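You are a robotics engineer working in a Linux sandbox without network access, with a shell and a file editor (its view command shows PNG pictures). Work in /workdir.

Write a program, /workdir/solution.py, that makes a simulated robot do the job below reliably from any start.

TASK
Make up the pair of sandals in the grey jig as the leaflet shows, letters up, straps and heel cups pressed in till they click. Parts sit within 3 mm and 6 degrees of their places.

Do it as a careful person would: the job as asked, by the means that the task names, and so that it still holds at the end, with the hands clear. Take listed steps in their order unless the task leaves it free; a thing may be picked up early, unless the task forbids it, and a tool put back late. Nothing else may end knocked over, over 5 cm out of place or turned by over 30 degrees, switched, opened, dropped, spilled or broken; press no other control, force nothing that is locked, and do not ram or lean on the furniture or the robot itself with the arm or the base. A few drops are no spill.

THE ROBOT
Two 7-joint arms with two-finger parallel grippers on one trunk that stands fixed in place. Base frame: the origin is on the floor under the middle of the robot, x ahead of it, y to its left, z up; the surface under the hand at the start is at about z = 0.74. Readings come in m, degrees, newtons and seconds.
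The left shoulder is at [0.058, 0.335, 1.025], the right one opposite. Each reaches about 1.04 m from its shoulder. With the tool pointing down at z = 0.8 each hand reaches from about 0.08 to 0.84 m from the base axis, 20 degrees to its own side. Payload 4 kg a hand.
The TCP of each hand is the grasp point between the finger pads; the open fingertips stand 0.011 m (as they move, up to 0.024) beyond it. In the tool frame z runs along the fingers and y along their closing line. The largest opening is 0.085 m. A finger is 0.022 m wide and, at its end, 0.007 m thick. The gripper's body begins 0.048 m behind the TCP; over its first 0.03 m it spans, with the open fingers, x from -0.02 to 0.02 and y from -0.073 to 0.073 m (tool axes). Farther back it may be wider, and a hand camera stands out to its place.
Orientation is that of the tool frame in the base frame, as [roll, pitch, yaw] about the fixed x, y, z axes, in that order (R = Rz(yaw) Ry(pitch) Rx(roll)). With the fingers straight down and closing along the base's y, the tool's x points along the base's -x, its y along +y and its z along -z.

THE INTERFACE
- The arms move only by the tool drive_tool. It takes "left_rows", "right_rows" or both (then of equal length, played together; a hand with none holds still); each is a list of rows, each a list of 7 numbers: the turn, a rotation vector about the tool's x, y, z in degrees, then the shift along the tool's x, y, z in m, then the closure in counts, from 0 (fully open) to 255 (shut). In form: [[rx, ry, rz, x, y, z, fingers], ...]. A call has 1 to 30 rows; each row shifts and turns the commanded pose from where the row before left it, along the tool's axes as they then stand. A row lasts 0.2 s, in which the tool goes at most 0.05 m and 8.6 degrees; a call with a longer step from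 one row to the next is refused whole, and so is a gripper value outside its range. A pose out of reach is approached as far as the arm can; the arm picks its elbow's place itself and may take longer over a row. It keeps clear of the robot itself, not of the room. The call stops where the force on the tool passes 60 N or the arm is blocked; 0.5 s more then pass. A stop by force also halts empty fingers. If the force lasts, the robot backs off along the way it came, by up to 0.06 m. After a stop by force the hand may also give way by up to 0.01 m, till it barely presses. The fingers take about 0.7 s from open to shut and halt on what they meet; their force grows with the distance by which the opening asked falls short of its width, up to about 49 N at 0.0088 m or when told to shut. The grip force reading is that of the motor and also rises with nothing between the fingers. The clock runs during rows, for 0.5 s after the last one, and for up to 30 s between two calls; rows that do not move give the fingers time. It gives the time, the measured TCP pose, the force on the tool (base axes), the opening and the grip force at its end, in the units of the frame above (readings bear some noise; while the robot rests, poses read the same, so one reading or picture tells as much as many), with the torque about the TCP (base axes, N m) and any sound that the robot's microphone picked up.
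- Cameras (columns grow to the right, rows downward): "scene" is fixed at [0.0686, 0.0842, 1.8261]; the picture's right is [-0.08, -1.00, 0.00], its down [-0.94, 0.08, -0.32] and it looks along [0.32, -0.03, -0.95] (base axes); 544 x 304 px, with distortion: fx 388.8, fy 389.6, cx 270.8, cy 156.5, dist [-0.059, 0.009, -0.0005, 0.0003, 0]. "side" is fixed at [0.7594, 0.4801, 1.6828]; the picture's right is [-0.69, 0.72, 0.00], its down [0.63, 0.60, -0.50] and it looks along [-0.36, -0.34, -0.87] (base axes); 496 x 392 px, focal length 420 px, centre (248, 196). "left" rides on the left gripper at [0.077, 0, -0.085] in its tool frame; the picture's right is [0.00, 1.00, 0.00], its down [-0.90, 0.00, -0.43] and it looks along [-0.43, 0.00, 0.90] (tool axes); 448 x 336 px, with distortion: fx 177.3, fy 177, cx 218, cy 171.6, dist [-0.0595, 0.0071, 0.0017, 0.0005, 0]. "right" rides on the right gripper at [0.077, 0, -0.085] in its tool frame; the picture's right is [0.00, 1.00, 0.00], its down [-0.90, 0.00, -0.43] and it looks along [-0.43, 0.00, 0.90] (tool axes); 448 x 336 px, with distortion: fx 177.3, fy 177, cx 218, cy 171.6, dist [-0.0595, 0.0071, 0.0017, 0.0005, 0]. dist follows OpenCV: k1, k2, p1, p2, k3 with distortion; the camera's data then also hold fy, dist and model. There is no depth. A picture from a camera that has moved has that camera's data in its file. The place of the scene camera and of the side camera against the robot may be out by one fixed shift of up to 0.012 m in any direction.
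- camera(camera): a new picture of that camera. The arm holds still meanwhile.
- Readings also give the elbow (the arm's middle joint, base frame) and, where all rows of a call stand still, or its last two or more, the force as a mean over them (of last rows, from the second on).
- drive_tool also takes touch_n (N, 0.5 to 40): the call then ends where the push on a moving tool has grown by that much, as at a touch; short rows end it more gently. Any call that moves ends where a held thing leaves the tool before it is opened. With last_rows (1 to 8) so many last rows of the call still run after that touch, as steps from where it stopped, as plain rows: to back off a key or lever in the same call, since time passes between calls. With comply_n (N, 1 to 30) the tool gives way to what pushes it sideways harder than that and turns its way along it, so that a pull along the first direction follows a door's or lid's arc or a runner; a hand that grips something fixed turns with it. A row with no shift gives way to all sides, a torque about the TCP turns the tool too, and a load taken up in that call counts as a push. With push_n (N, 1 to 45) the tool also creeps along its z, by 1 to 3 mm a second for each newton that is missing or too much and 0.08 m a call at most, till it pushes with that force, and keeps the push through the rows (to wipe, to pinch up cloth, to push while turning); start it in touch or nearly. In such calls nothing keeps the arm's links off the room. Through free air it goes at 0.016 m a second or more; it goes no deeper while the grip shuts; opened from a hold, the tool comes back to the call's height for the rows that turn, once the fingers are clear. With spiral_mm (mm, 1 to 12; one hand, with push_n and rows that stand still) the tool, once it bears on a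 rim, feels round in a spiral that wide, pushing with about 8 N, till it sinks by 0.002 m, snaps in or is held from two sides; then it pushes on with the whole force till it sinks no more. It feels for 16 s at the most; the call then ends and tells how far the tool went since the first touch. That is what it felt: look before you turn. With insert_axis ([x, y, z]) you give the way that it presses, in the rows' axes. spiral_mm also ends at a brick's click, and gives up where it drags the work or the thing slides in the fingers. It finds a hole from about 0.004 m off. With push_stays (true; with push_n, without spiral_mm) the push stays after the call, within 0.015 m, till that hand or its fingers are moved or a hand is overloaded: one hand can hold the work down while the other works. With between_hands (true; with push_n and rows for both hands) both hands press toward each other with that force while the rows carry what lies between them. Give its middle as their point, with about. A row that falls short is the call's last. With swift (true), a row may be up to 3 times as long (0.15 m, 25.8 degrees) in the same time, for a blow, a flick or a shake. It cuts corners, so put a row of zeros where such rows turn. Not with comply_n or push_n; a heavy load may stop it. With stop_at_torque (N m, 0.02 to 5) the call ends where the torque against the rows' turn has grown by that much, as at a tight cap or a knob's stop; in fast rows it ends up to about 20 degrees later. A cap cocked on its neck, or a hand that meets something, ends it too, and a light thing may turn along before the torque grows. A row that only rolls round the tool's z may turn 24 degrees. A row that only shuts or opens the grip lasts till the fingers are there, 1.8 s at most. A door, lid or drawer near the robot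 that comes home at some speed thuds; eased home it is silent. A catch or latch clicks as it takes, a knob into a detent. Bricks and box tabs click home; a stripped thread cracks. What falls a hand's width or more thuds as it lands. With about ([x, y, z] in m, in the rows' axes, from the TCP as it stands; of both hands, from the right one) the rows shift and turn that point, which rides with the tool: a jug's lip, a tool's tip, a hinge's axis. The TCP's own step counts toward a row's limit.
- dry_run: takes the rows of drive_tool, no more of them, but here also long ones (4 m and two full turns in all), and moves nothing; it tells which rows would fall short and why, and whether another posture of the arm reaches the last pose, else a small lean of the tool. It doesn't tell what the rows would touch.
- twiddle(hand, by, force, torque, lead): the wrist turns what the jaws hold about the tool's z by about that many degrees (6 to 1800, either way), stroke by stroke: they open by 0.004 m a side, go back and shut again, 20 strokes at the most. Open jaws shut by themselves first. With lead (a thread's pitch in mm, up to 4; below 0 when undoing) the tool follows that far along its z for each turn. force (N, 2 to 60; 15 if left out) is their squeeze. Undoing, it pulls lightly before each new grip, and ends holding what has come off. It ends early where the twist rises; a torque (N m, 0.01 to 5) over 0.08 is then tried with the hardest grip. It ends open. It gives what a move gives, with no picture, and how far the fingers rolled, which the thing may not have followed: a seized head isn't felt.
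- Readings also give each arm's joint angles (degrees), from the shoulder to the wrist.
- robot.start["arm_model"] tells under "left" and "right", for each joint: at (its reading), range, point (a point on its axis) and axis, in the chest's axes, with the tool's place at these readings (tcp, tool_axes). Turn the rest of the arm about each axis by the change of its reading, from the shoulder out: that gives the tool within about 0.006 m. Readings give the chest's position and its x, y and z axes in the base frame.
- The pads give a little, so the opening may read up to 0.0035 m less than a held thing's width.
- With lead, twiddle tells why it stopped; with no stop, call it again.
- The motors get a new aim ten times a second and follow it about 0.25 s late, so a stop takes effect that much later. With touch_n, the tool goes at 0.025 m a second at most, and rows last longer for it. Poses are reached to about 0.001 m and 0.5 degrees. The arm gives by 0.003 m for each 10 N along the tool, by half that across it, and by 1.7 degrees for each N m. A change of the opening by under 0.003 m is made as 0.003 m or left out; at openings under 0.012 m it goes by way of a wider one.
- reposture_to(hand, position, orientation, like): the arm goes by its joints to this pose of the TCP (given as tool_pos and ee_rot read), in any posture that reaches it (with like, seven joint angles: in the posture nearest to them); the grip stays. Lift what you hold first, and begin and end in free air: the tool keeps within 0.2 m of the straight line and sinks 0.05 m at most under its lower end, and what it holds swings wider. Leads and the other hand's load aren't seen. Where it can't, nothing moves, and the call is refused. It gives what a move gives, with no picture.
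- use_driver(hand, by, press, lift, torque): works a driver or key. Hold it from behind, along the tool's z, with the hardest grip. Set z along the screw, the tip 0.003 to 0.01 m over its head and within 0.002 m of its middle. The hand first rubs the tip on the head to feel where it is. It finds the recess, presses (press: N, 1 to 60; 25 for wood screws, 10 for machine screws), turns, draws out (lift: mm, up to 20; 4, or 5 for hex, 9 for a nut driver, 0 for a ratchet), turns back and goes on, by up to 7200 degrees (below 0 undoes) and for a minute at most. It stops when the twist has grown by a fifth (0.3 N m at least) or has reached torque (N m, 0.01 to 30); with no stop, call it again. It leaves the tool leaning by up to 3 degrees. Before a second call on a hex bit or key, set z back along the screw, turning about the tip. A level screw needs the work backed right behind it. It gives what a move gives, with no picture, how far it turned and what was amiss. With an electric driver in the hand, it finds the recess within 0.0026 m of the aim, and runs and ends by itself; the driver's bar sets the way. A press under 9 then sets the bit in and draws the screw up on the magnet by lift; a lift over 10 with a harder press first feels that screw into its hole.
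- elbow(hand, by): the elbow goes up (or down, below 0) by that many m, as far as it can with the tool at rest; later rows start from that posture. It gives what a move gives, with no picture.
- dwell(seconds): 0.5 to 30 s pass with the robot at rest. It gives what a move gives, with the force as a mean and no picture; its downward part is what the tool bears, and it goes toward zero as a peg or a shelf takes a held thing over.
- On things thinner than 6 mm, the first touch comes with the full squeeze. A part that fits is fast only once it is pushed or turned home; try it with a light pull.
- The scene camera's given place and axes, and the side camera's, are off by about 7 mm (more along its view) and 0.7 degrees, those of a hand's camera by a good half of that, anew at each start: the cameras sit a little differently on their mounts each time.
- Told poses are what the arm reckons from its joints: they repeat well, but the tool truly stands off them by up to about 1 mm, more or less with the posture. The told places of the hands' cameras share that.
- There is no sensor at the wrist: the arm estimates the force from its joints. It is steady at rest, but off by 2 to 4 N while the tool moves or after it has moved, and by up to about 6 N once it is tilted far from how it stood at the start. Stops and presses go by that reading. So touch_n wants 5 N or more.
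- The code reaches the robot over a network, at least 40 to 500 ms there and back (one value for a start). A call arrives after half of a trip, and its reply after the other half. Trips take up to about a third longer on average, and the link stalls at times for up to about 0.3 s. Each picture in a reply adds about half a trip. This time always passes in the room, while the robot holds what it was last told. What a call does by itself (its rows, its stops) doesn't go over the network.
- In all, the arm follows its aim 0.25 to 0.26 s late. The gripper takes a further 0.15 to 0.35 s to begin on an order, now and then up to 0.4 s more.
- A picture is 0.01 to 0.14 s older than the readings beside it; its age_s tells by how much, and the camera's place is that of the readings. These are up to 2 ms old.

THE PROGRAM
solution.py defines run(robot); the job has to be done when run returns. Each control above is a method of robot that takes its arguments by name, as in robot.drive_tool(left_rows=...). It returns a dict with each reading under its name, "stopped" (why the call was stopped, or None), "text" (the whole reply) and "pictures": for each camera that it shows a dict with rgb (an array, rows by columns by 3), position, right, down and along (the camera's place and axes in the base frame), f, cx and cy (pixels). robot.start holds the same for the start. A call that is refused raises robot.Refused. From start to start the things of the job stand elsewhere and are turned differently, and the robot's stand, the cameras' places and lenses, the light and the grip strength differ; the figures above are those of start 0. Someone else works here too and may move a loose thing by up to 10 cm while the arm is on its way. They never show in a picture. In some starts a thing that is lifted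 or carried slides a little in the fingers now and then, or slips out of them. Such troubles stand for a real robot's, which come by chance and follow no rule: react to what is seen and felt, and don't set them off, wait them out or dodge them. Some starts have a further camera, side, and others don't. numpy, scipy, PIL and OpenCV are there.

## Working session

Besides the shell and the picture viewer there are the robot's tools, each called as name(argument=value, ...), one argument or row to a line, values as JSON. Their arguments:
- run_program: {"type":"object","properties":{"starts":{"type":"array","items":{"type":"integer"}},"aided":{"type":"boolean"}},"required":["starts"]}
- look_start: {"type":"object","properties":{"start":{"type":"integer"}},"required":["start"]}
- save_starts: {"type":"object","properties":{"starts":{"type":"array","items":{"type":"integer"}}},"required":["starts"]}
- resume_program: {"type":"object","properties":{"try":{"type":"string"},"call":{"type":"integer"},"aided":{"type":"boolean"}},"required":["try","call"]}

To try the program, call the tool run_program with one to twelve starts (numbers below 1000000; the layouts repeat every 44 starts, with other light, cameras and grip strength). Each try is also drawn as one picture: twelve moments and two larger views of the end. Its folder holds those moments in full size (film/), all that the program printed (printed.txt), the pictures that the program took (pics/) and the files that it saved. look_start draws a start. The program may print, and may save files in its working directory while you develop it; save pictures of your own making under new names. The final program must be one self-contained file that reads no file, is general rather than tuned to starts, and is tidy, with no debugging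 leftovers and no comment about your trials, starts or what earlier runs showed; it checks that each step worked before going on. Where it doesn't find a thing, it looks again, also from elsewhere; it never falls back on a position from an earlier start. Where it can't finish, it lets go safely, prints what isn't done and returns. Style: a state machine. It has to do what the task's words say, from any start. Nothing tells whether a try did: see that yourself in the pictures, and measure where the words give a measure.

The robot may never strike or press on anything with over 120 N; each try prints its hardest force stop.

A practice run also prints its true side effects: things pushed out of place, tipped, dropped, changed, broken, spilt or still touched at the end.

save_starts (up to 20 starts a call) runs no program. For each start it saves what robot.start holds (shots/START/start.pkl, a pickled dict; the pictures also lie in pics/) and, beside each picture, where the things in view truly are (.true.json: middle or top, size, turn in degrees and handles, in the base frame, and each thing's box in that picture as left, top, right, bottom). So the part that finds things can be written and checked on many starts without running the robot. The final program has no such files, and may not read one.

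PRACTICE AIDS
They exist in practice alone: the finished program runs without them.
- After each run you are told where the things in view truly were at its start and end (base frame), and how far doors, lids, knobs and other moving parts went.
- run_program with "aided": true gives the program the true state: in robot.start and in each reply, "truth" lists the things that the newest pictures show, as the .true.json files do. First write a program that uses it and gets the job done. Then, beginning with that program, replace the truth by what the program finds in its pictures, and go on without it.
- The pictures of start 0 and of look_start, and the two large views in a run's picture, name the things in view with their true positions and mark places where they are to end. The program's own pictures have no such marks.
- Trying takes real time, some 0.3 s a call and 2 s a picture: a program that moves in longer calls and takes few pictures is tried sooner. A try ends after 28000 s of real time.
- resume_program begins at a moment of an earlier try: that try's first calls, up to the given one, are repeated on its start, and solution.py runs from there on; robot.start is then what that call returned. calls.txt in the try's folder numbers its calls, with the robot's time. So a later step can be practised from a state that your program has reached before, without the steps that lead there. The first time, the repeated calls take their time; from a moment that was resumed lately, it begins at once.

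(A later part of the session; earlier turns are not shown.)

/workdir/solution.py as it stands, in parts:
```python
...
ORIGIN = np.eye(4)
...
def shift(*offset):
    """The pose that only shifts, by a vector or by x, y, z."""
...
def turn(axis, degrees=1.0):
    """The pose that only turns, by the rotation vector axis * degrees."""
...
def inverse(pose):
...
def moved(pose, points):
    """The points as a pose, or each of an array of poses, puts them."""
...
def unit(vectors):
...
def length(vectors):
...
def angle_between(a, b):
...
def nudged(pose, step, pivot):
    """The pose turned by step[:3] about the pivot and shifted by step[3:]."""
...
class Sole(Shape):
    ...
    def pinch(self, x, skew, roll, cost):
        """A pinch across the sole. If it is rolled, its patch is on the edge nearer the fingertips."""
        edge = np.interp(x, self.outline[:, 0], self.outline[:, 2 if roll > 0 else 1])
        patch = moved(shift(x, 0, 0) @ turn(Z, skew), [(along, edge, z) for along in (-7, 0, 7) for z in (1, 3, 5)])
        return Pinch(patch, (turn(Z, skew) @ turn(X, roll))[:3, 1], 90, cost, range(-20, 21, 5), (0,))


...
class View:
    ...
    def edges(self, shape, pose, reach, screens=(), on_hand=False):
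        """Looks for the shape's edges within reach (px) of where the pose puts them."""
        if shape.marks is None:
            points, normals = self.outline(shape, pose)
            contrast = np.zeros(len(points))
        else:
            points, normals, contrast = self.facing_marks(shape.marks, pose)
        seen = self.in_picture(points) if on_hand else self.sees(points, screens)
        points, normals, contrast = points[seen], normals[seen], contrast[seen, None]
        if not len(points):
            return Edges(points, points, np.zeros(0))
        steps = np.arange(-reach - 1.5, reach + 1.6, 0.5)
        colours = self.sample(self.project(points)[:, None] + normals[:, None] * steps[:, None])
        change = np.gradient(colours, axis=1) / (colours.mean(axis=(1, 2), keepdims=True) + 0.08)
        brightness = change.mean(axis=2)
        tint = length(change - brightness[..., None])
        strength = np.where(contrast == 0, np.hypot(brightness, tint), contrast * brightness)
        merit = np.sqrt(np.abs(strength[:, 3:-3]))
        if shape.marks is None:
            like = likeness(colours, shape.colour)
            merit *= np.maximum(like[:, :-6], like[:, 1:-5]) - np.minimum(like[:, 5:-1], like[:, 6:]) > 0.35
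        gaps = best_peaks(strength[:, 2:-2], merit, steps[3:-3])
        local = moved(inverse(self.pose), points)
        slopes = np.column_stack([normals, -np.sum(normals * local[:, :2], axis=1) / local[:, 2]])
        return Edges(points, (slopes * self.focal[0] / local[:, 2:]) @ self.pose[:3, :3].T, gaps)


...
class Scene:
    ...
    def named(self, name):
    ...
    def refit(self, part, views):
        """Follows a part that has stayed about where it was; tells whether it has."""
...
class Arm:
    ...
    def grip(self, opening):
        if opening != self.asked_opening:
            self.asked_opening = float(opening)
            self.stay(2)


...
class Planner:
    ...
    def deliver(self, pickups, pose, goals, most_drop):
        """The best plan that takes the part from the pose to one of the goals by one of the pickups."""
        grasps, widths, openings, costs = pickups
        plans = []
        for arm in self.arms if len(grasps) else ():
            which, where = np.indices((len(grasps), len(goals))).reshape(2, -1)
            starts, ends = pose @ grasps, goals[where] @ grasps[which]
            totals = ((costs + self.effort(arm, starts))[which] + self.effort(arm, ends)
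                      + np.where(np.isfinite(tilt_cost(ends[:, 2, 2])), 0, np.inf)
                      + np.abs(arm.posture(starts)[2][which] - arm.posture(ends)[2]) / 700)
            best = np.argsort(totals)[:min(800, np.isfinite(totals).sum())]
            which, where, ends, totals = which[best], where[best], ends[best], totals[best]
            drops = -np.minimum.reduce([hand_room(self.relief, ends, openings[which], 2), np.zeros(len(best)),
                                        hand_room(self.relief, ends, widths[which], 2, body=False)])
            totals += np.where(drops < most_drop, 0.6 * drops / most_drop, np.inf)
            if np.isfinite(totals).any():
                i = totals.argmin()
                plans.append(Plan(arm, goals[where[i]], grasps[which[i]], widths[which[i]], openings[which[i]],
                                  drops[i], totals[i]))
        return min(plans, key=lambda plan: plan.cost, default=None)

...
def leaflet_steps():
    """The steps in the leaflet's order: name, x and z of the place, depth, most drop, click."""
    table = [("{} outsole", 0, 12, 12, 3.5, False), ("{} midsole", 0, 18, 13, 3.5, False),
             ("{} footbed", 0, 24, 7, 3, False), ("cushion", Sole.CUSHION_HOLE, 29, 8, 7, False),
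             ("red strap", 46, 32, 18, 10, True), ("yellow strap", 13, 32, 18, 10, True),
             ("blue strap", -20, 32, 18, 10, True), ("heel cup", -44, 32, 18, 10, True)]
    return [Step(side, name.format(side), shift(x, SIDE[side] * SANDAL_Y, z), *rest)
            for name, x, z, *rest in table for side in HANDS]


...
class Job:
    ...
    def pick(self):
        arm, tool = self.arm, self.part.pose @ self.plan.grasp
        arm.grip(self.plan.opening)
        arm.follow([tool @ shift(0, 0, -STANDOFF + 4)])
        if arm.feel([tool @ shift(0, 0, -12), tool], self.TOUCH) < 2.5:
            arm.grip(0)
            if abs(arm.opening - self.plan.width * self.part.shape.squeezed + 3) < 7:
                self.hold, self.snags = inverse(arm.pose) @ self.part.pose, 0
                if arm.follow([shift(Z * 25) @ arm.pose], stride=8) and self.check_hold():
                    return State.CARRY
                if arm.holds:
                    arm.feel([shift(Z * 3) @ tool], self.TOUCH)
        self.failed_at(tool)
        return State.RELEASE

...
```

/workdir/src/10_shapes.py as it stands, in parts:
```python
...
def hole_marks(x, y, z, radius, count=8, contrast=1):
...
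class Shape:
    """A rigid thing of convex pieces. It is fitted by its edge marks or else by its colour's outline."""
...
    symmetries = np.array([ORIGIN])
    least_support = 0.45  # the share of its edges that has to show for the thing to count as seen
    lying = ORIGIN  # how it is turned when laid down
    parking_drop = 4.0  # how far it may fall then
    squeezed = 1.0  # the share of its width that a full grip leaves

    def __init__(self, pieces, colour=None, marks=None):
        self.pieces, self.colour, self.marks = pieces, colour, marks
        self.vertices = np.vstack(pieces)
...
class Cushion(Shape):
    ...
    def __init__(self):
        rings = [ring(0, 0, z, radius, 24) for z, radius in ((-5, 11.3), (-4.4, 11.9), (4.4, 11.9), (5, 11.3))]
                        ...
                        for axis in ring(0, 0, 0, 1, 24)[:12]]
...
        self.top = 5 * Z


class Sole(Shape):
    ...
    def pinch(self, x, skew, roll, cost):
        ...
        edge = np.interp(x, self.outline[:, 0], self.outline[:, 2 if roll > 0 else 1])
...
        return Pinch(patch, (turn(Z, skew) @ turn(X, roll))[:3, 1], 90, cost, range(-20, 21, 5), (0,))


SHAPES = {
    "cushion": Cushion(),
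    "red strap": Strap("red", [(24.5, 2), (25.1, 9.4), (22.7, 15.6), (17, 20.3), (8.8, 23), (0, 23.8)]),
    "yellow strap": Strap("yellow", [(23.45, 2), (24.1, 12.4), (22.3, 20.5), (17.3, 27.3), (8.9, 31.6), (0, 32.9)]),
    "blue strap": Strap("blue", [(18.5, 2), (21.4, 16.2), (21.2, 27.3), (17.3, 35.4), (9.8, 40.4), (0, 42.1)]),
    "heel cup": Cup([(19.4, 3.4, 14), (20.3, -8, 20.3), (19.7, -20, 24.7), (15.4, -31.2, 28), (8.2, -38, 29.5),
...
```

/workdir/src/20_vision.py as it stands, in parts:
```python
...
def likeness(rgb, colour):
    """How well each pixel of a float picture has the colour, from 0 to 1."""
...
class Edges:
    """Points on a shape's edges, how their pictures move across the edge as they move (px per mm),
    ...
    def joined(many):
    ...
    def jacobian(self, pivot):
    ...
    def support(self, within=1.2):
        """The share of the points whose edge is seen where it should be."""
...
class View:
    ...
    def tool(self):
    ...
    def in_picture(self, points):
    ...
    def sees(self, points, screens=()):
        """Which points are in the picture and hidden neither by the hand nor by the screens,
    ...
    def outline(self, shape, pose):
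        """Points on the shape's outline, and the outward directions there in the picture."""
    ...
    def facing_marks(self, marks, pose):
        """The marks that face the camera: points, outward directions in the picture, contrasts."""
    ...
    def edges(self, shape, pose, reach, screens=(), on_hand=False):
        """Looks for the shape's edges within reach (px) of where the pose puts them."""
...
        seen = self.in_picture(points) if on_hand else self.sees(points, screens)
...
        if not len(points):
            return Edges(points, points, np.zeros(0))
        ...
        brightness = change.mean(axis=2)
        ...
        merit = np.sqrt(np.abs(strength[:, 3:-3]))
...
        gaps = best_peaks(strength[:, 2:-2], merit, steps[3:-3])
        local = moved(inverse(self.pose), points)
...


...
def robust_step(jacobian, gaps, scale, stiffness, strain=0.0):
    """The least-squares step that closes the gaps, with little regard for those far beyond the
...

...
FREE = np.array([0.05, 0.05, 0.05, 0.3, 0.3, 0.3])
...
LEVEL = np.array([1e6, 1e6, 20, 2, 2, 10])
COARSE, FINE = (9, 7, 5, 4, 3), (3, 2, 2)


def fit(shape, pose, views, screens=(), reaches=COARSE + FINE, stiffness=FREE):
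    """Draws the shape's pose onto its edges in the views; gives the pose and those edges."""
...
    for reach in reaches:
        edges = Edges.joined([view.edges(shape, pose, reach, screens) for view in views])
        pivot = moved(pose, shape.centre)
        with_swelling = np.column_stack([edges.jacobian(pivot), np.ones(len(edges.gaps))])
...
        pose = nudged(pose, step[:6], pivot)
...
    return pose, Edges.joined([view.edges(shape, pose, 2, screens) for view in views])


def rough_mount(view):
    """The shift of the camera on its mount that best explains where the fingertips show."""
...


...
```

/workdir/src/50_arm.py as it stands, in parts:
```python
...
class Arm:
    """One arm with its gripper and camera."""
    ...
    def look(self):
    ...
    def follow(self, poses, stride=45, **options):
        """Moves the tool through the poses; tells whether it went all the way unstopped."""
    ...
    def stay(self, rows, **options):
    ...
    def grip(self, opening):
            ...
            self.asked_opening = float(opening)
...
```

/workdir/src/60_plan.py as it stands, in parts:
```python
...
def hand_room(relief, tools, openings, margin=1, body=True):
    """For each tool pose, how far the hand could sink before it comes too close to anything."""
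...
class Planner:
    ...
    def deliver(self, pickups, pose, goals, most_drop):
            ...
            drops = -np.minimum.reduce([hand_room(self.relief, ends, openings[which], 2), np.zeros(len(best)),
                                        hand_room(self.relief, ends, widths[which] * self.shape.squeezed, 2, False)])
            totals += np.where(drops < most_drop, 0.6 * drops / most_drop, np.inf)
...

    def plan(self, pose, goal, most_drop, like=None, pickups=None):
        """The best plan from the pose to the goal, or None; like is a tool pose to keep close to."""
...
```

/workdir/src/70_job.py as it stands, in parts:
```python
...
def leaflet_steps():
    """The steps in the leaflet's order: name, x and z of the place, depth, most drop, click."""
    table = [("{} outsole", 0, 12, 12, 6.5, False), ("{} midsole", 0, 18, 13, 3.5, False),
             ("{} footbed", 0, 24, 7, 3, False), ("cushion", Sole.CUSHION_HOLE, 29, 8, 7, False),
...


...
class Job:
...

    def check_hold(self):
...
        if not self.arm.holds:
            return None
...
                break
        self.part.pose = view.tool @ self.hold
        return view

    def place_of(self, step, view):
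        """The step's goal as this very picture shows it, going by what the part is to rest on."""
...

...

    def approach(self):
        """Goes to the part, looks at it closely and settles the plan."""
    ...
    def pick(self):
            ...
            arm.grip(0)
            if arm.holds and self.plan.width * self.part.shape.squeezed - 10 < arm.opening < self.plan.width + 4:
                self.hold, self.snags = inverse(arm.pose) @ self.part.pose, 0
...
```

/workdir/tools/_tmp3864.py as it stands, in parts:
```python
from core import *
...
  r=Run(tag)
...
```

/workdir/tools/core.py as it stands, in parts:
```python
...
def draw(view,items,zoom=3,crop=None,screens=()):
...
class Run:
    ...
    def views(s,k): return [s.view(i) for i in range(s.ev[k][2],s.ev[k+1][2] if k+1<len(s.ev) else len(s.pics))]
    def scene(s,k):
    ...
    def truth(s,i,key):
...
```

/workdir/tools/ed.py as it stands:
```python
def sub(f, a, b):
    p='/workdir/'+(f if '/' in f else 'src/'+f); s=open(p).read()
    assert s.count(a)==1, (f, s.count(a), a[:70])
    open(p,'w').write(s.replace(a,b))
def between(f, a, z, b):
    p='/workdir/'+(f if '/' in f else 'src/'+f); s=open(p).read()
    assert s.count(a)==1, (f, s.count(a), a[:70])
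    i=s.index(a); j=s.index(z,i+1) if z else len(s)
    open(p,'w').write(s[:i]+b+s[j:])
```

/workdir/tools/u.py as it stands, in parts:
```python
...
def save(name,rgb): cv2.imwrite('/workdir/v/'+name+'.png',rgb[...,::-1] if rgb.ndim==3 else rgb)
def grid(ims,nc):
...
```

View /workdir/v/a.png

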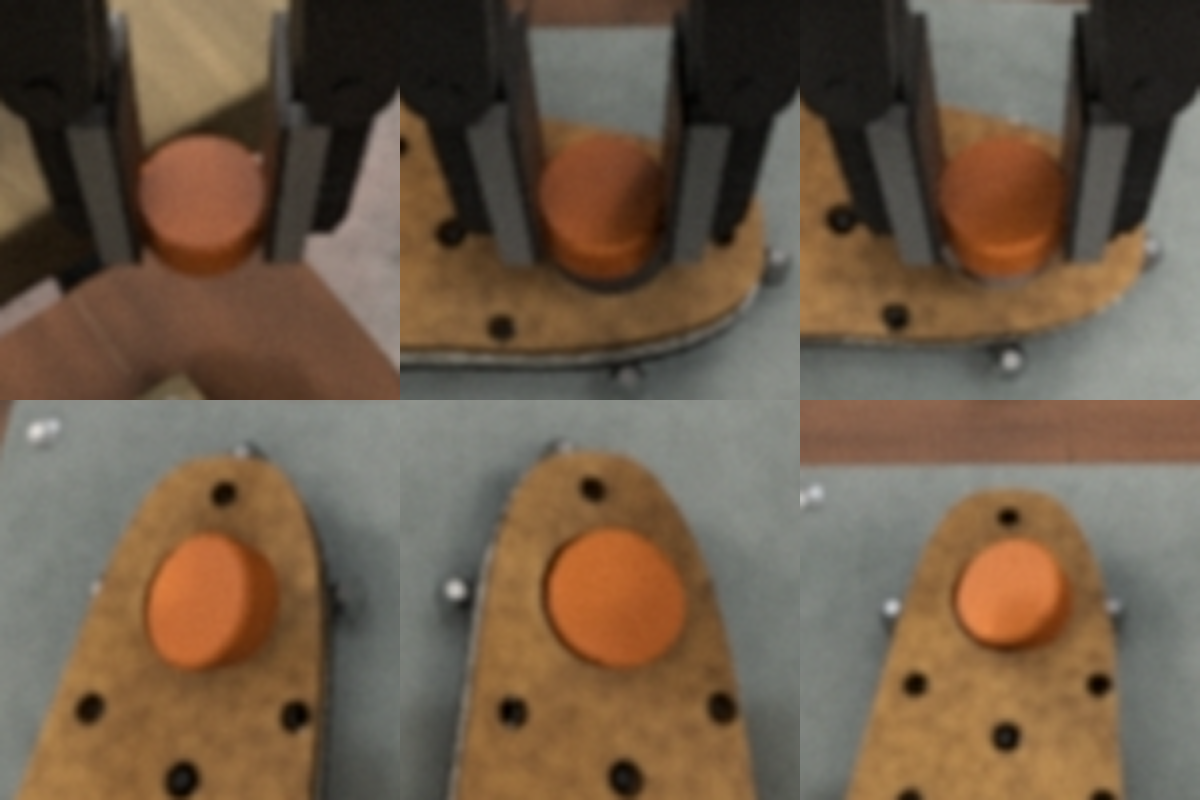

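```bash
cd /workdir/tools; python3 - <<'EOF'
from ed import *
f='10_shapes.py'
sub(f,'''    """A rigid thing of convex pieces. It is fitted by its edge marks or else by its colour's outline."""
''','''    """A rigid thing of convex pieces. It is fitted by its edge marks or else by its colour's outline."""
    creases = np.zeros((0, 10))  # edge marks within that outline
''')
sub(f,'''        self.top = 5 * Z
''','''        self.creases = np.vstack([hole_marks(0, 0, 4.7, 11.6, 36, 0) * (1, 1, s, 1, 1, 1, 1, 1, s, 1) for s in (1, -1)])
        self.top = 5 * Z
''')
sub(f,'''        patch = moved(shift(x, 0, 0) @ turn(Z, skew), [(along, edge, z) for along in (-7, 0, 7) for z in (1, 3, 5)])
''','''        heights = (1.5, 3.5, 5.5) if self.squeezed == 1 else (3.5, 4.5, 5.5)  # shutting fingers reach deeper
        patch = moved(shift(x, 0, 0) @ turn(Z, skew), [(along, edge, z) for along in (-7, 0, 7) for z in heights])
''')
f='20_vision.py'
between(f,'''        if shape.marks is None:
            points, normals = self.outline''','''        if not len(points):''','''        marks, (rim, rim_normals) = shape.marks, (np.zeros((0, 3)), np.zeros((0, 2)))
        if marks is None:
            sight = unit(moved(inverse(pose), self.eye) - shape.centre)
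            marks, (rim, rim_normals) = shape.creases[shape.creases[:, 3:6] @ sight > 0.25], self.outline(shape, pose)
        points, normals, contrast = self.facing_marks(marks, pose)
        points, normals = np.vstack([rim, points]), np.vstack([rim_normals, normals])
        seen = self.in_picture(points) if on_hand else self.sees(points, screens)
        points, normals, contrast = points[seen], normals[seen], np.r_[np.zeros(len(rim)), contrast][seen, None]
''')
between(f,'''        if shape.marks is None:
            like = likeness(colours''','''        gaps = best_peaks''','''        if on_rim := seen[:len(rim)].sum():
            like = likeness(colours[:on_rim], shape.colour)
            merit[:on_rim] *= np.maximum(like[:, :-6], like[:, 1:-5]) - np.minimum(like[:, 5:-1], like[:, 6:]) > 0.35
''')
between(f,'''FREE = np.array''','''def rough_mount''','''# How stiffly a pose keeps to its first guess, for turns about and shifts along x, y, z.
FREE = np.array([0.05, 0.05, 0.05, 0.3, 0.3, 0.3])
HELD = np.array([1.0, 1.0, 1.0, 1.0, 1.0, 1.0])
LEVEL = np.array([1e6, 1e6, 20, 2, 2, 10])
COARSE, FINE = (9, 7, 5, 4, 3), (3, 2, 2)


def fit(shape, pose, views, screens=(), reaches=COARSE + FINE, stiffness=FREE):
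    """Draws the shape's pose onto its edges in the views; gives the pose and those edges."""
    strain = np.zeros(7)
    for reach in reaches:
        edges = Edges.joined([view.edges(shape, pose, reach, screens) for view in views])
        pivot = moved(pose, shape.centre)
        with_swelling = np.column_stack([edges.jacobian(pivot), np.ones(len(edges.gaps))])
        step = robust_step(with_swelling, edges.gaps, reach / 4, np.r_[stiffness, 10 if reach < 4 else 1e3], strain)
        pose = nudged(pose, step[:6], pivot)
        strain[:6] += step[:6] * (stiffness is not FREE)
    return pose, Edges.joined([view.edges(shape, pose, 2, screens) for view in views])


''')
sub('60_plan.py','hand_room(self.relief, ends, widths[which], 2, body=False)','hand_room(self.relief, ends, widths[which] * self.shape.squeezed, 2, False)')
f='70_job.py'
between(f,'''    def check_hold(self):''','''    def place_of''','''    def check_hold(self):
        """Measures how the part sits in the fingers; gives the picture, or None if they are empty."""
        view, shape, grasp = self.arm.look(), self.part.shape, inverse(self.hold)
        if not self.arm.holds:
            return None
        squash = grasp @ np.diag([1, shape.squeezed, 1, 1]) @ self.hold
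        slides = [ORIGIN] + [shift(x, 0, z) @ turn(Y, pitch) for x in (-7, 7) for z in (-5, 5) for pitch in (-15, 15)]
        to_beat = shape.least_support - 0.1
        for slide in slides:
            pose, edges = fit(shape, view.tool @ slide @ inverse(grasp) @ squash, [view],
                              stiffness=HELD if slide is ORIGIN else FREE)
            if edges.support() > to_beat:
                self.hold, to_beat = inverse(view.tool) @ pose @ inverse(squash), edges.support() + 0.15
            if to_beat > shape.least_support + 0.25:
                break
        self.part.pose = view.tool @ self.hold
        return view

''')
sub(f,'''abs(arm.opening - self.plan.width * self.part.shape.squeezed + 3) < 7:''','''arm.holds and self.plan.width * self.part.shape.squeezed - 10 < arm.opening < self.plan.width + 4:''')
sub(f,'("{} outsole", 0, 12, 12, 3.5, False)','("{} outsole", 0, 12, 12, 6.5, False)')
sub('50_arm.py','''            self.stay(2)
''','''            self.stay(2 if opening else 4)
''')
EOF
./P <<'EOF'
for tag in ('012_start39','012_start40'):
  r=Run(tag)
  for k,e in enumerate(r.ev):
    if e[0] in('approach','inspect'):
        V=r.views(k); S=r.scene(k+1)
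        for p in S.named('cushion'):
            if len(V)>1 and length(moved(V[-1].tool,(0,0,50))-p.centre)<25 and not p.fitted:
                a=p.pose; ok=S.refit(p,V); T=min(r.truth(e[2]+len(V)-1,'cushion'),key=lambda t:length(t[0]-p.centre)); ti=lambda q:min(angle_between(q[:3,2]*s,Z) for s in(1,-1))
                print(e[1],ok,'%.2f'%Edges.joined([v.edges(p.shape,p.pose,2) for v in V]).support(),'old',a[:3,3]-T[0],'%.0f'%ti(a),'new',p.centre-T[0],'%.0f'%ti(p.pose),'true',T[2])
EOF
cd ..; cat > dev/e6.py <<'EOF'

def run(robot):
    a=Arm(robot,'right'); a.asked_opening=0
    def p(t): print(t,np.round(a.position,1),a.reply['right_contact_force'],a.reply['time'],a.reply['stopped'],[l for l in a.reply['text'].split('\n') if not l.startswith(('left','right','time','chest'))])
    p('start'); a.stay(4,push_n=10,spiral_mm=4); p('spiral')
    a.follow([shift(0,0,25)@a.pose])
EOF
cat src/*.py dev/e6.py > solution.py; grep -n "^ *65[5-9]\b" runs/012_start39/calls.txt | cut -c1-150; wc -l runs/012_start39/calls.txt; grep -n "75[2-5]\.[0-9]" runs/012_start39/calls.txt | cut -c1-150
```

```text
560 True 0.88 old [ 0.06 -1.22 -0.81] 3 new [ 0.04 -1.2  -0.89] 3 true 0
591 True 0.93 old [ 0.84 -1.83 -0.29] 24 new [ 0.93 -1.91 -0.25] 22 true 25
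609 True 0.80 old [ 0.53 -0.67  0.83] 4 new [ 0.45 -0.74  0.41] 0 true 0
642 True 0.66 old [ 0.72 -1.4  -1.05] 19 new [ 1.16 -1.72 -0.28] 20 true 23
659 True 0.61 old [ 0.88 -1.95 -0.36] 24 new [ 0.9  -1.97  0.05] 21 true 23
677 True 0.61 old [ 1.05 -1.72 -0.18] 25 new [ 1.2  -1.7   0.01] 23 true 23
695 True 0.66 old [ 0.36 -2.16 -1.35] 28 new [ 0.74 -2.34 -0.71] 19 true 23
712 True 0.62 old [ 0.94 -1.76 -0.1 ] 20 new [ 1.13 -1.3   0.98] 19 true 23
730 True 0.67 old [ 0.85 -1.84 -0.44] 19 new [ 1.   -1.78  0.15] 22 true 23
748 True 0.60 old [ 0.99 -1.74 -0.21] 20 new [ 1.11 -1.69 -0.07] 23 true 23
766 True 0.60 old [ 0.81 -1.78 -0.82] 20 new [ 1.11 -1.49 -0.23] 23 true 23
784 True 0.60 old [ 0.89 -2.69 -0.85] 20 new [ 1.12 -2.51  0.12] 22 true 24
802 True 0.67 old [ 0.88 -2.49 -0.58] 18 new [ 1.02 -2.4  -0.09] 21 true 24
820 True 0.62 old [ 0.98 -2.54 -0.6 ] 19 new [ 1.14 -2.44 -0.28] 21 true 24
838 True 0.60 old [ 1.24 -1.62  0.77] 14 new [ 1.63 -1.81  0.92] 21 true 24
135 True 0.95 old [0.2  0.19 0.8 ] 56 new [0.01 0.09 0.24] 10 true 10
147 True 0.90 old [0.56 0.39 1.96] 40 new [0.17 0.34 0.9 ] 8 true 10
156 True 0.89 old [ 0.49 -0.19  0.92] 43 new [ 0.42 -0.1   0.55] 9 true 10
185 True 0.81 old [1.04 0.08 0.96] 2 new [0.98 0.12 0.62] 3 true 0
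681 True 0.97 old [-0.13 -1.09  0.48] 2 new [-0.09 -1.09  0.4 ] 0 true 0
807 True 0.75 old [0.48 0.19 0.34] 0 new [0.47 0.2  0.26] 1 true 0
837 True 0.82 old [ 0.33 -0.08 -0.74] 14 new [0.34 0.02 0.28] 42 true 46
847 True 0.72 old [-1.26  0.1   0.54] 25 new [-1.4  -0.28  0.43] 39 true 46
856 True 0.82 old [ 0.61  0.87 -1.18] 3 new [0.21 0.51 0.05] 43 true 46
655:655 751.0 s drive_tool
656:656 751.9 s drive_tool
657:657 753.3 s drive_tool
658:658 755.2 s drive_tool
659:659 756.3 s drive_tool
930 runs/012_start39/calls.txt
657:657 753.3 s drive_tool
658:658 755.2 s drive_tool
```

resume_program(
  try="012_start39",
  call=657,
)

```text
start 39: the program ran to its end; ended at 772 s after 2 calls; force stops 0; side effects: none; picture: runs/013_start39/film.png
truly, at the start (base frame, m): left sandal outsole middle [0.635, 0.1, 0.77], turned 0.0 degrees; left sandal midsole middle [0.633, 0.195, 0.763], turned 0.0 degrees; left sandal footbed middle [0.635, 0.304, 0.764], turned 0.0 degrees; orange heel cushion middle [0.499, 0.378, 0.745], turned -58.0 degrees; right sandal outsole middle [0.635, -0.28, 0.77], turned 0.0 degrees; right sandal midsole middle [0.626, -0.369, 0.763], turned -2.0 degrees; right sandal footbed middle [0.635, -0.484, 0.764], turned 0.0 degrees; orange heel cushion middle [0.416, -0.543, 0.745], turned 170.0 degrees; red strap middle [0.445, -0.036, 0.747], turned -23.0 degrees; yellow strap middle [0.417, 0.358, 0.747], turned -70.0 degrees; blue strap middle [0.473, 0.188, 0.775], turned -90.0 degrees; green heel cup middle [0.473, 0.255, 0.768], turned -90.0 degrees; red strap middle [0.437, -0.298, 0.764], turned -147.0 degrees; yellow strap middle [0.404, -0.171, 0.747], turned 176.0 degrees; blue strap middle [0.473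, -0.372, 0.775], turned -90.0 degrees; green heel cup middle [0.473, -0.435, 0.768], turned -90.0 degrees
truly, at the end (base frame, m): left sandal outsole middle [0.585, -0.028, 0.762], turned 0.0 degrees; left sandal midsole middle [0.585, -0.027, 0.761], turned 0.0 degrees; left sandal footbed middle [0.585, -0.028, 0.768], turned 0.0 degrees; orange heel cushion middle [0.522, -0.029, 0.77], turned -80.0 degrees; right sandal outsole middle [0.585, -0.151, 0.762], turned 0.0 degrees; right sandal midsole middle [0.585, -0.151, 0.761], turned 0.0 degrees; right sandal footbed middle [0.584, -0.151, 0.768], turned -1.0 degrees; orange heel cushion middle [0.521, -0.149, 0.773], turned -156.0 degrees; red strap middle [0.445, -0.036, 0.747], turned -23.0 degrees; yellow strap middle [0.417, 0.358, 0.747], turned -70.0 degrees; blue strap middle [0.473, 0.188, 0.775], turned -90.0 degrees; green heel cup middle [0.473, 0.255, 0.768], turned -90.0 degrees; red strap middle [0.437, -0.298, 0.764], turned -147.0 degrees; yellow strap middle [0.404, -0.171, 0.747], turned 176.0 degrees; blue strap middle [0.473, -0.372, 0.775], turned -90.0 degrees; green heel cup middle [0.473, -0.435, 0.768], turned -90.0 degrees
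start [ 524.2 -149.4  804.7] [-1.6, 0.3, 1.1] 753.3 stopped in row 2 (right hand): the force on the tool changed by as much as was asked; the commanded pose now lies on the row's line, as far along as the tool got ["stopped in row 2 (right hand): the force on the tool changed by as much as was asked; the commanded pose now lies on the row's line, as far along as the tool got"]
spiral [ 522.6 -154.7  802.3] [3.4, -0.1, 7.0] 770.6 None ['the right tool went since the first touch: [-0.0019, -0.0053, -0.0023]']
```

```bash
cd /workdir; W=170 tools/L 012_start40 905 1366 -s | grep -v "^CARRY\|^ALIGN\|^LOWER\|^RELEASE\|^PICK\|^APPROACH\|^CHOOSE" | sed 's/ -> .* err/ err/'
```

```text
INSPECT [red strap l] red strap [36. 343.1 14.7] r[-69.2 69.3 69. ]
 refit red strap True sup 0.92 n3 moved 8.3/3 err [-0.4 -1.2 0.1]
 plan FIT red strap left c2.4 w56+12 d5.6 [43.9 361.6 30.6] t35 h87 > [30.9 62. 52. ] t55 h0
 refit red strap True sup 0.98 n3 moved 0.8/0 err [-0.8 -0.5 0.2]
 plan FIT red strap left c2.4 w56+12 d5.6 [43.5 362.2 30.7] t35 h87 > [30.9 62. 52. ] t55 h0
 hold sup 0.88 slid [-0.3 -0.1 0.3] rot [1.1 0.1 0.7] err [-0.1 -0.7 -0.1]
 hold sup 0.73 slid [1.7 -0.1 -2.9] rot [-2.7 -2.6 -2.2] err [-1.1 -0.2 2.3]
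 goal off [0.5 0.3 -0.2] r[0. 0. 0.4]
 hold sup 0.63 slid [-0.6 0. 1.4] rot [1.5 0.7 1.2] err [-1.1 -0.2 1. ]
 goal off [0.6 0.2 -0.3] r[0. 0. 0.3]
INSPECT [red strap l] red strap [45.9 61.6 39.1] r[0. -0. 0.2]
 refit red strap True sup 0.97 n3 moved 4.7/2 err [-0.4 -0.5 0.6]
PRESS [red strap l] red strap [46.3 61.4 34.4] r[-0.4 1.7 -0.2]
 #962 971s l dr6 {P22} [47.2 62.4 80.5] t0 h-0 w0.0 g37 F[-5. 3. 22.] j7 -24 heard: snap
 plan FIT red strap right c2.4 w56+12 d9.1 [-176.7 -164.1 21.7] t40 h162 > [31.3 -62. 52.6] t50 h-0
 refit red strap True sup 0.94 n3 moved 1.2/1 err [-0.4 0.3 -0.2]
 plan FIT red strap right c2.5 w56+12 d8.4 [-178.2 -163.5 21.9] t40 h162 > [30.6 -62. 52.6] t50 h-0
 hold sup 0.94 slid [0.4 -0.2 -1.2] rot [1.1 -0.2 0.9] err [-1.9 1. 0. ]
 hold sup 0.78 slid [0.2 0. 0.2] rot [-2.8 0.2 -2.4] err [0.3 0.4 1.8]
 goal off [-0.5 -0.3 0.3] r[-0. -0. 0.]
 hold sup 0.67 slid [0.4 0.1 -0.8] rot [1.5 -0.1 1.7] err [-0.1 -0. 2.8]
 goal off [-0.6 -0.4 0.2] r[-0. -0. -0.]
INSPECT [red strap r] red strap [45.8 -62.9 42.5] r[-0.2 -0. 180. ]
 refit red strap True sup 0.95 n3 moved 8.7/3 err [0.3 0.3 0.9]
PRESS [red strap r] red strap [45.6 -62.3 33.9] r[1.8 -4.2 179.6]
 #1013 1030s r dr6 {P22} [46.4 -63.1 81. ] t1 h0 w0.0 g38 F[-6. -3. 22.] j7 -46 heard: snap
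 plan FIT yellow strap left c1.1 w54+12 d1.1 [-82.9 158.1 31.1] t20 h-84 > [1.8 62. 52.9] t50 h180
 refit yellow strap True sup 0.69 n3 moved 0.6/0 err [0.2 -1.6 0.3]
 plan FIT yellow strap left c1.1 w54+12 d1.1 [-82.7 157.7 31.5] t20 h-84 > [1.8 62. 52.9] t50 h180
 hold sup 0.81 slid [0.2 -0.5 -0.3] rot [-0.9 0.2 -0.7] err [-0.3 -1.7 0.7]
 hold sup 0.72 slid [1.4 -0.2 -2.2] rot [2.6 -10. 3.1] err [-3.6 -0.7 -0.4]
 goal off [0.1 -0.2 -0.5] r[-0. -0. 0.1]
 hold sup 0.77 slid [-0.5 -0.1 0.5] rot [-0.2 0.1 0.2] err [-3.4 -1. -0.4]
 goal off [0.1 -0.5 -0.5] r[-0. 0. 0.1]
 hold sup 0.68 slid [0.7 0.3 -0.7] rot [-0.9 -0.3 -3.9] err [-4.3 -0.7 0.5]
 goal off [-0. -0.4 -0.4] r[-0. 0. 0.1]
 hold sup 0.72 slid [-0.7 -0.3 0.7] rot [1.2 0.2 3.8] err [-3.2 -1.1 -0.3]
 goal off [0.3 -0.7 -0.6] r[-0. 0. 0.1]
 hold sup 0.76 slid [0.3 0. -0.3] rot [-0.1 -0. 0.5] err [-3.2 -1.2 0.3]
 goal off [0.2 -0.4 -0.4] r[-0. 0. 0.1]
 hold sup 0.75 slid [-0.2 -0. 0.2] rot [0.3 0.3 0.2] err [-2.9 -1. -0.3]
 goal off [0.2 -0.4 -0.6] r[-0. 0. 0.]
LAY_ASIDE [yellow strap l] yellow strap [12.9 61.9 53. ] r[-0.1 0.1 0. ]
SET_DOWN [yellow strap l] yellow strap [12.9 61.9 53. ] r[-0.1 0.1 0. ]
INSPECT [yellow strap l] yellow strap [13.3 60.6 51. ] r[0. -0.6 0.4]
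 refit yellow strap False sup 0.02 n3 moved 0.0/0 err [-10.5 0.7 5.8]
 plan FIT yellow strap left c0.4 w54+12 d0.8 [24.2 58.3 66.9] t5 h-3 > [8. 62. 54.] t25 h-0
 refit yellow strap True sup 0.91 n3 moved 0.1/1 err [-0.2 -0.3 -0.3]
 plan FIT yellow strap left c0.5 w54+12 d0.8 [24.3 58.3 66.9] t5 h-3 > [8. 62. 54.] t25 h-0
 hold sup 0.73 slid [3.9 0.5 -4.7] rot [-3.9 -1.5 -2.4] err [3.3 -1.4 4.8]
 hold sup 0.61 slid [-0.2 0.2 0.2] rot [8.7 0.7 5.7] err [0.9 -2. 5.5]
 goal off [0.6 -0.4 0. ] r[-0. -0. 0.]
 hold sup 0.68 slid [-3.4 0.9 3.3] rot [2.6 -0.8 -0.9] err [-0.7 -2.5 1.8]
 goal off [0.2 -0.5 0.1] r[0. 0. 0.]
 hold sup 0.63 slid [0.3 0.1 -0.1] rot [1.3 0.2 0.6] err [-0.5 -1.8 2.1]
 goal off [0.3 -1.7 1.5] r[0. -0. 0.2]
INSPECT [yellow strap l] yellow strap [13.3 63.1 45.7] r[-0. 0.6 -179.3]
 refit yellow strap True sup 0.94 n3 moved 11.7/1 err [-0.4 -1.2 -0.2]
PRESS [yellow strap l] yellow strap [13.2 61.9 34.1] r[-1.9 1.4 -179.8]
 #1122 1143s l dr6 {P34} [14.2 61.2 89.4] t1 h0 w0.0 g38 F[-7. 4. 34.] j7 -42 heard: snap
 plan FIT yellow strap left c2.8 w8+12 d4.5 [-160.9 -17.9 25.1] t45 h-107 > [-5.2 -39.9 57.1] t45 h179
 refit yellow strap True sup 0.73 n3 moved 1.7/1 err [-0.2 -0.6 0.5]
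 plan FIT yellow strap left c2.7 w7+12 d6.2 [-161.2 -20.8 25.5] t40 h-107 > [-4.9 -39.4 56.4] t50 h179
 hold sup 0.80 slid [1.7 -0.1 -0.8] rot [-0.3 -1.8 0.1] err [-0.7 -1.3 2.1]
 hold sup 0.58 slid [-0.4 -0.2 0.4] rot [-1.3 1.9 -1. ] err [-1.6 -0. -1. ]
 goal off [-0. 0.5 -0.5] r[0. 0. 0.1]
INSPECT [yellow strap r] yellow strap [13. -61.7 38.8] r[0.7 -0.2 -179.7]
 refit yellow strap True sup 0.93 n3 moved 4.5/2 err [-0.1 -0.4 0.1]
PRESS [yellow strap r] yellow strap [13.7 -61.4 34.4] r[1.2 -0.7 179.3]
 #1168 1196s l dr6 {P22} [13.8 -61.5 90. ] t0 h0 w0.0 g38 F[-4. 2. 22.] j7 -46 heard: snap
 plan FIT blue strap left c0.2 w46+12 d-0.0 [-112.1 277.7 52.8] t4 h-90 > [-20. 62. 62.8] t0 h-0
 refit heel cup True sup 0.89 n3 moved 0.6/1 err [-0.5 -0.8 -0.5]
 refit blue strap True sup 0.97 n3 moved 0.6/0 err [-0.6 -0.5 -0.7]
 plan FIT blue strap left c0.2 w46+12 d-0.0 [-111.8 277.2 52.7] t4 h-90 > [-20. 62. 62.8] t0 h-0
 hold sup 0.75 slid [0.3 -0.4 0.3] rot [-0. 0.1 0.1] err [-0.7 -0.7 -0.5]
 hold sup 0.67 slid [-0.1 -0. -0.1] rot [0.2 -0.4 0. ] err [-0.6 -0.4 -0.2]
 goal off [0.4 -0.1 0.4] r[-0. 0. 0.]
INSPECT [blue strap l] blue strap [-19.3 61.7 33.5] r[-0.2 0.2 180. ]
 refit blue strap True sup 0.89 n3 moved 0.4/1 err [-0.5 -0.4 -0.4]
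PRESS [blue strap l] blue strap [-19.8 61.6 33.3] r[-0.6 0.4 -179.7]
 #1214 1243s l dr6 {P22} [-19.5 61.2 98.9] t0 h-0 w0.0 g38 F[-8. 2. 22.] j7 -52 heard: snap
 plan FIT blue strap right c0.2 w46+12 d-0.0 [-111.8 -282.4 52.6] t2 h90 > [-19.1 -62. 62.8] t5 h0
 refit heel cup True sup 0.78 n3 moved 1.4/0 err [0.3 1.2 1. ]
 refit blue strap True sup 0.90 n3 moved 1.1/1 err [0.3 1. 0.3]
 plan FIT blue strap right c0.2 w46+12 d-0.0 [-112.5 -281.7 52.9] t2 h90 > [-19.1 -62. 62.8] t5 h0
 hold sup 0.86 slid [0.2 -0. -0.2] rot [-0.2 -0.4 -0.4] err [0. 0.8 0.6]
 hold sup 0.69 slid [-0.2 0. 0.3] rot [-0.1 0.3 -0.1] err [0.6 -0.1 -0.2]
 goal off [0.6 -0.3 0.1] r[-0. 0. -0.6]
INSPECT [blue strap r] blue strap [-19.3 -62.4 33.7] r[-0.2 -0.2 -0.5]
 refit blue strap True sup 0.86 n3 moved 0.4/0 err [0.3 0.3 0.4]
PRESS [blue strap r] blue strap [-19.3 -62.4 33.2] r[-0. 0.3 -0.6]
 #1263 1296s r dr6 {P22} [-19.2 -61.6 98.4] t0 h0 w0.0 g38 F[-4. -2. 22.] j7 -46 heard: snap
 plan FIT heel cup left c0.2 w44+12 d-0.0 [-111.9 336.9 45.1] t0 h-90 > [-56. 62. 55.1] t0 h0
 refit heel cup True sup 0.85 n3 moved 0.2/0 err [-0.6 -1. -0.6]
 plan FIT heel cup left c0.2 w44+12 d-0.0 [-112. 336.5 45. ] t0 h-90 > [-56. 62. 55.1] t0 h0
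 hold sup 0.63 slid [0.1 0.1 -0.4] rot [-0.5 -1.6 -0.1] err [-0.3 -1.5 0.2]
 hold sup 0.62 slid [-0.1 0. -0.3] rot [-0.5 -2. -0.2] err [-0.1 -0.3 -0.1]
 goal off [0. -0.4 -0.1] r[0. -0. 0.1]
INSPECT [heel cup l] heel cup [-43.5 61.4 35.4] r[0.3 0. 0.4]
 refit heel cup True sup 0.74 n3 moved 2.3/1 err [-0.6 -0.5 -0.1]
PRESS [heel cup l] heel cup [-42.6 61.4 33.3] r[-0. 0.2 0.1]
 #1312 1349s l dr6 {P22} [-83. 60.9 85.3] t0 h-0 w0.0 g38 F[-6. 2. 23.] j7 -53 heard: snap
 plan FIT heel cup right c0.2 w44+12 d-0.0 [-112.5 -352.8 45.7] t0 h-90 > [-56. -62. 55.1] t0 h0
 refit heel cup True sup 0.87 n3 moved 1.5/1 err [0.6 -0.2 0.3]
 plan FIT heel cup right c0.2 w44+12 d-0.0 [-112.3 -354.2 45. ] t0 h-90 > [-56. -62. 55.1] t0 h0
 hold sup 0.90 slid [0.3 0.3 0.3] rot [-0.1 1. -0.3] err [0.6 -0.4 0.2]
 hold sup 0.60 slid [0.2 0.1 -0.5] rot [-0.2 1.2 0.1] err [0.8 0.5 0.9]
 goal off [0.9 -0.4 -0.3] r[-0. 0. -0.3]
INSPECT [heel cup r] heel cup [-42.2 -62.7 34.3] r[-0.1 -0.3 -0.4]
 refit heel cup True sup 0.74 n3 moved 1.2/0 err [0.4 0.1 0.6]
PRESS [heel cup r] heel cup [-42.9 -62.7 33.2] r[-0.1 -0. -0.4]
 #1362 1404s r dr6 {P34} [-84. -62.4 85.2] t1 h0 w0.0 g38 F[-12. -6. 34.] j7 -47 heard: snap
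FINISH [None] heel cup [-44. -62. 32.] r[0. 0. 0.]
```

```bash
cd /workdir/tools; ./P <<'EOF'
r=Run('012_start40'); ims=[]
for k,e in enumerate(r.ev):
    if e[0] in('pick','align') and 920<e[1]<1170:
        V=r.views(k); h=r.ev[k+1][4]
        if V and h is not None:
            v=V[-1]; name='red strap' if e[1]<1014 else 'yellow strap'
            ims.append(lab(draw(v,[(SHAPES[name],v.tool@h)],3,390),'%s %d'%(e[0],e[1])))
save('a',grid(ims,4))
EOF
```

```text
(no output)
```

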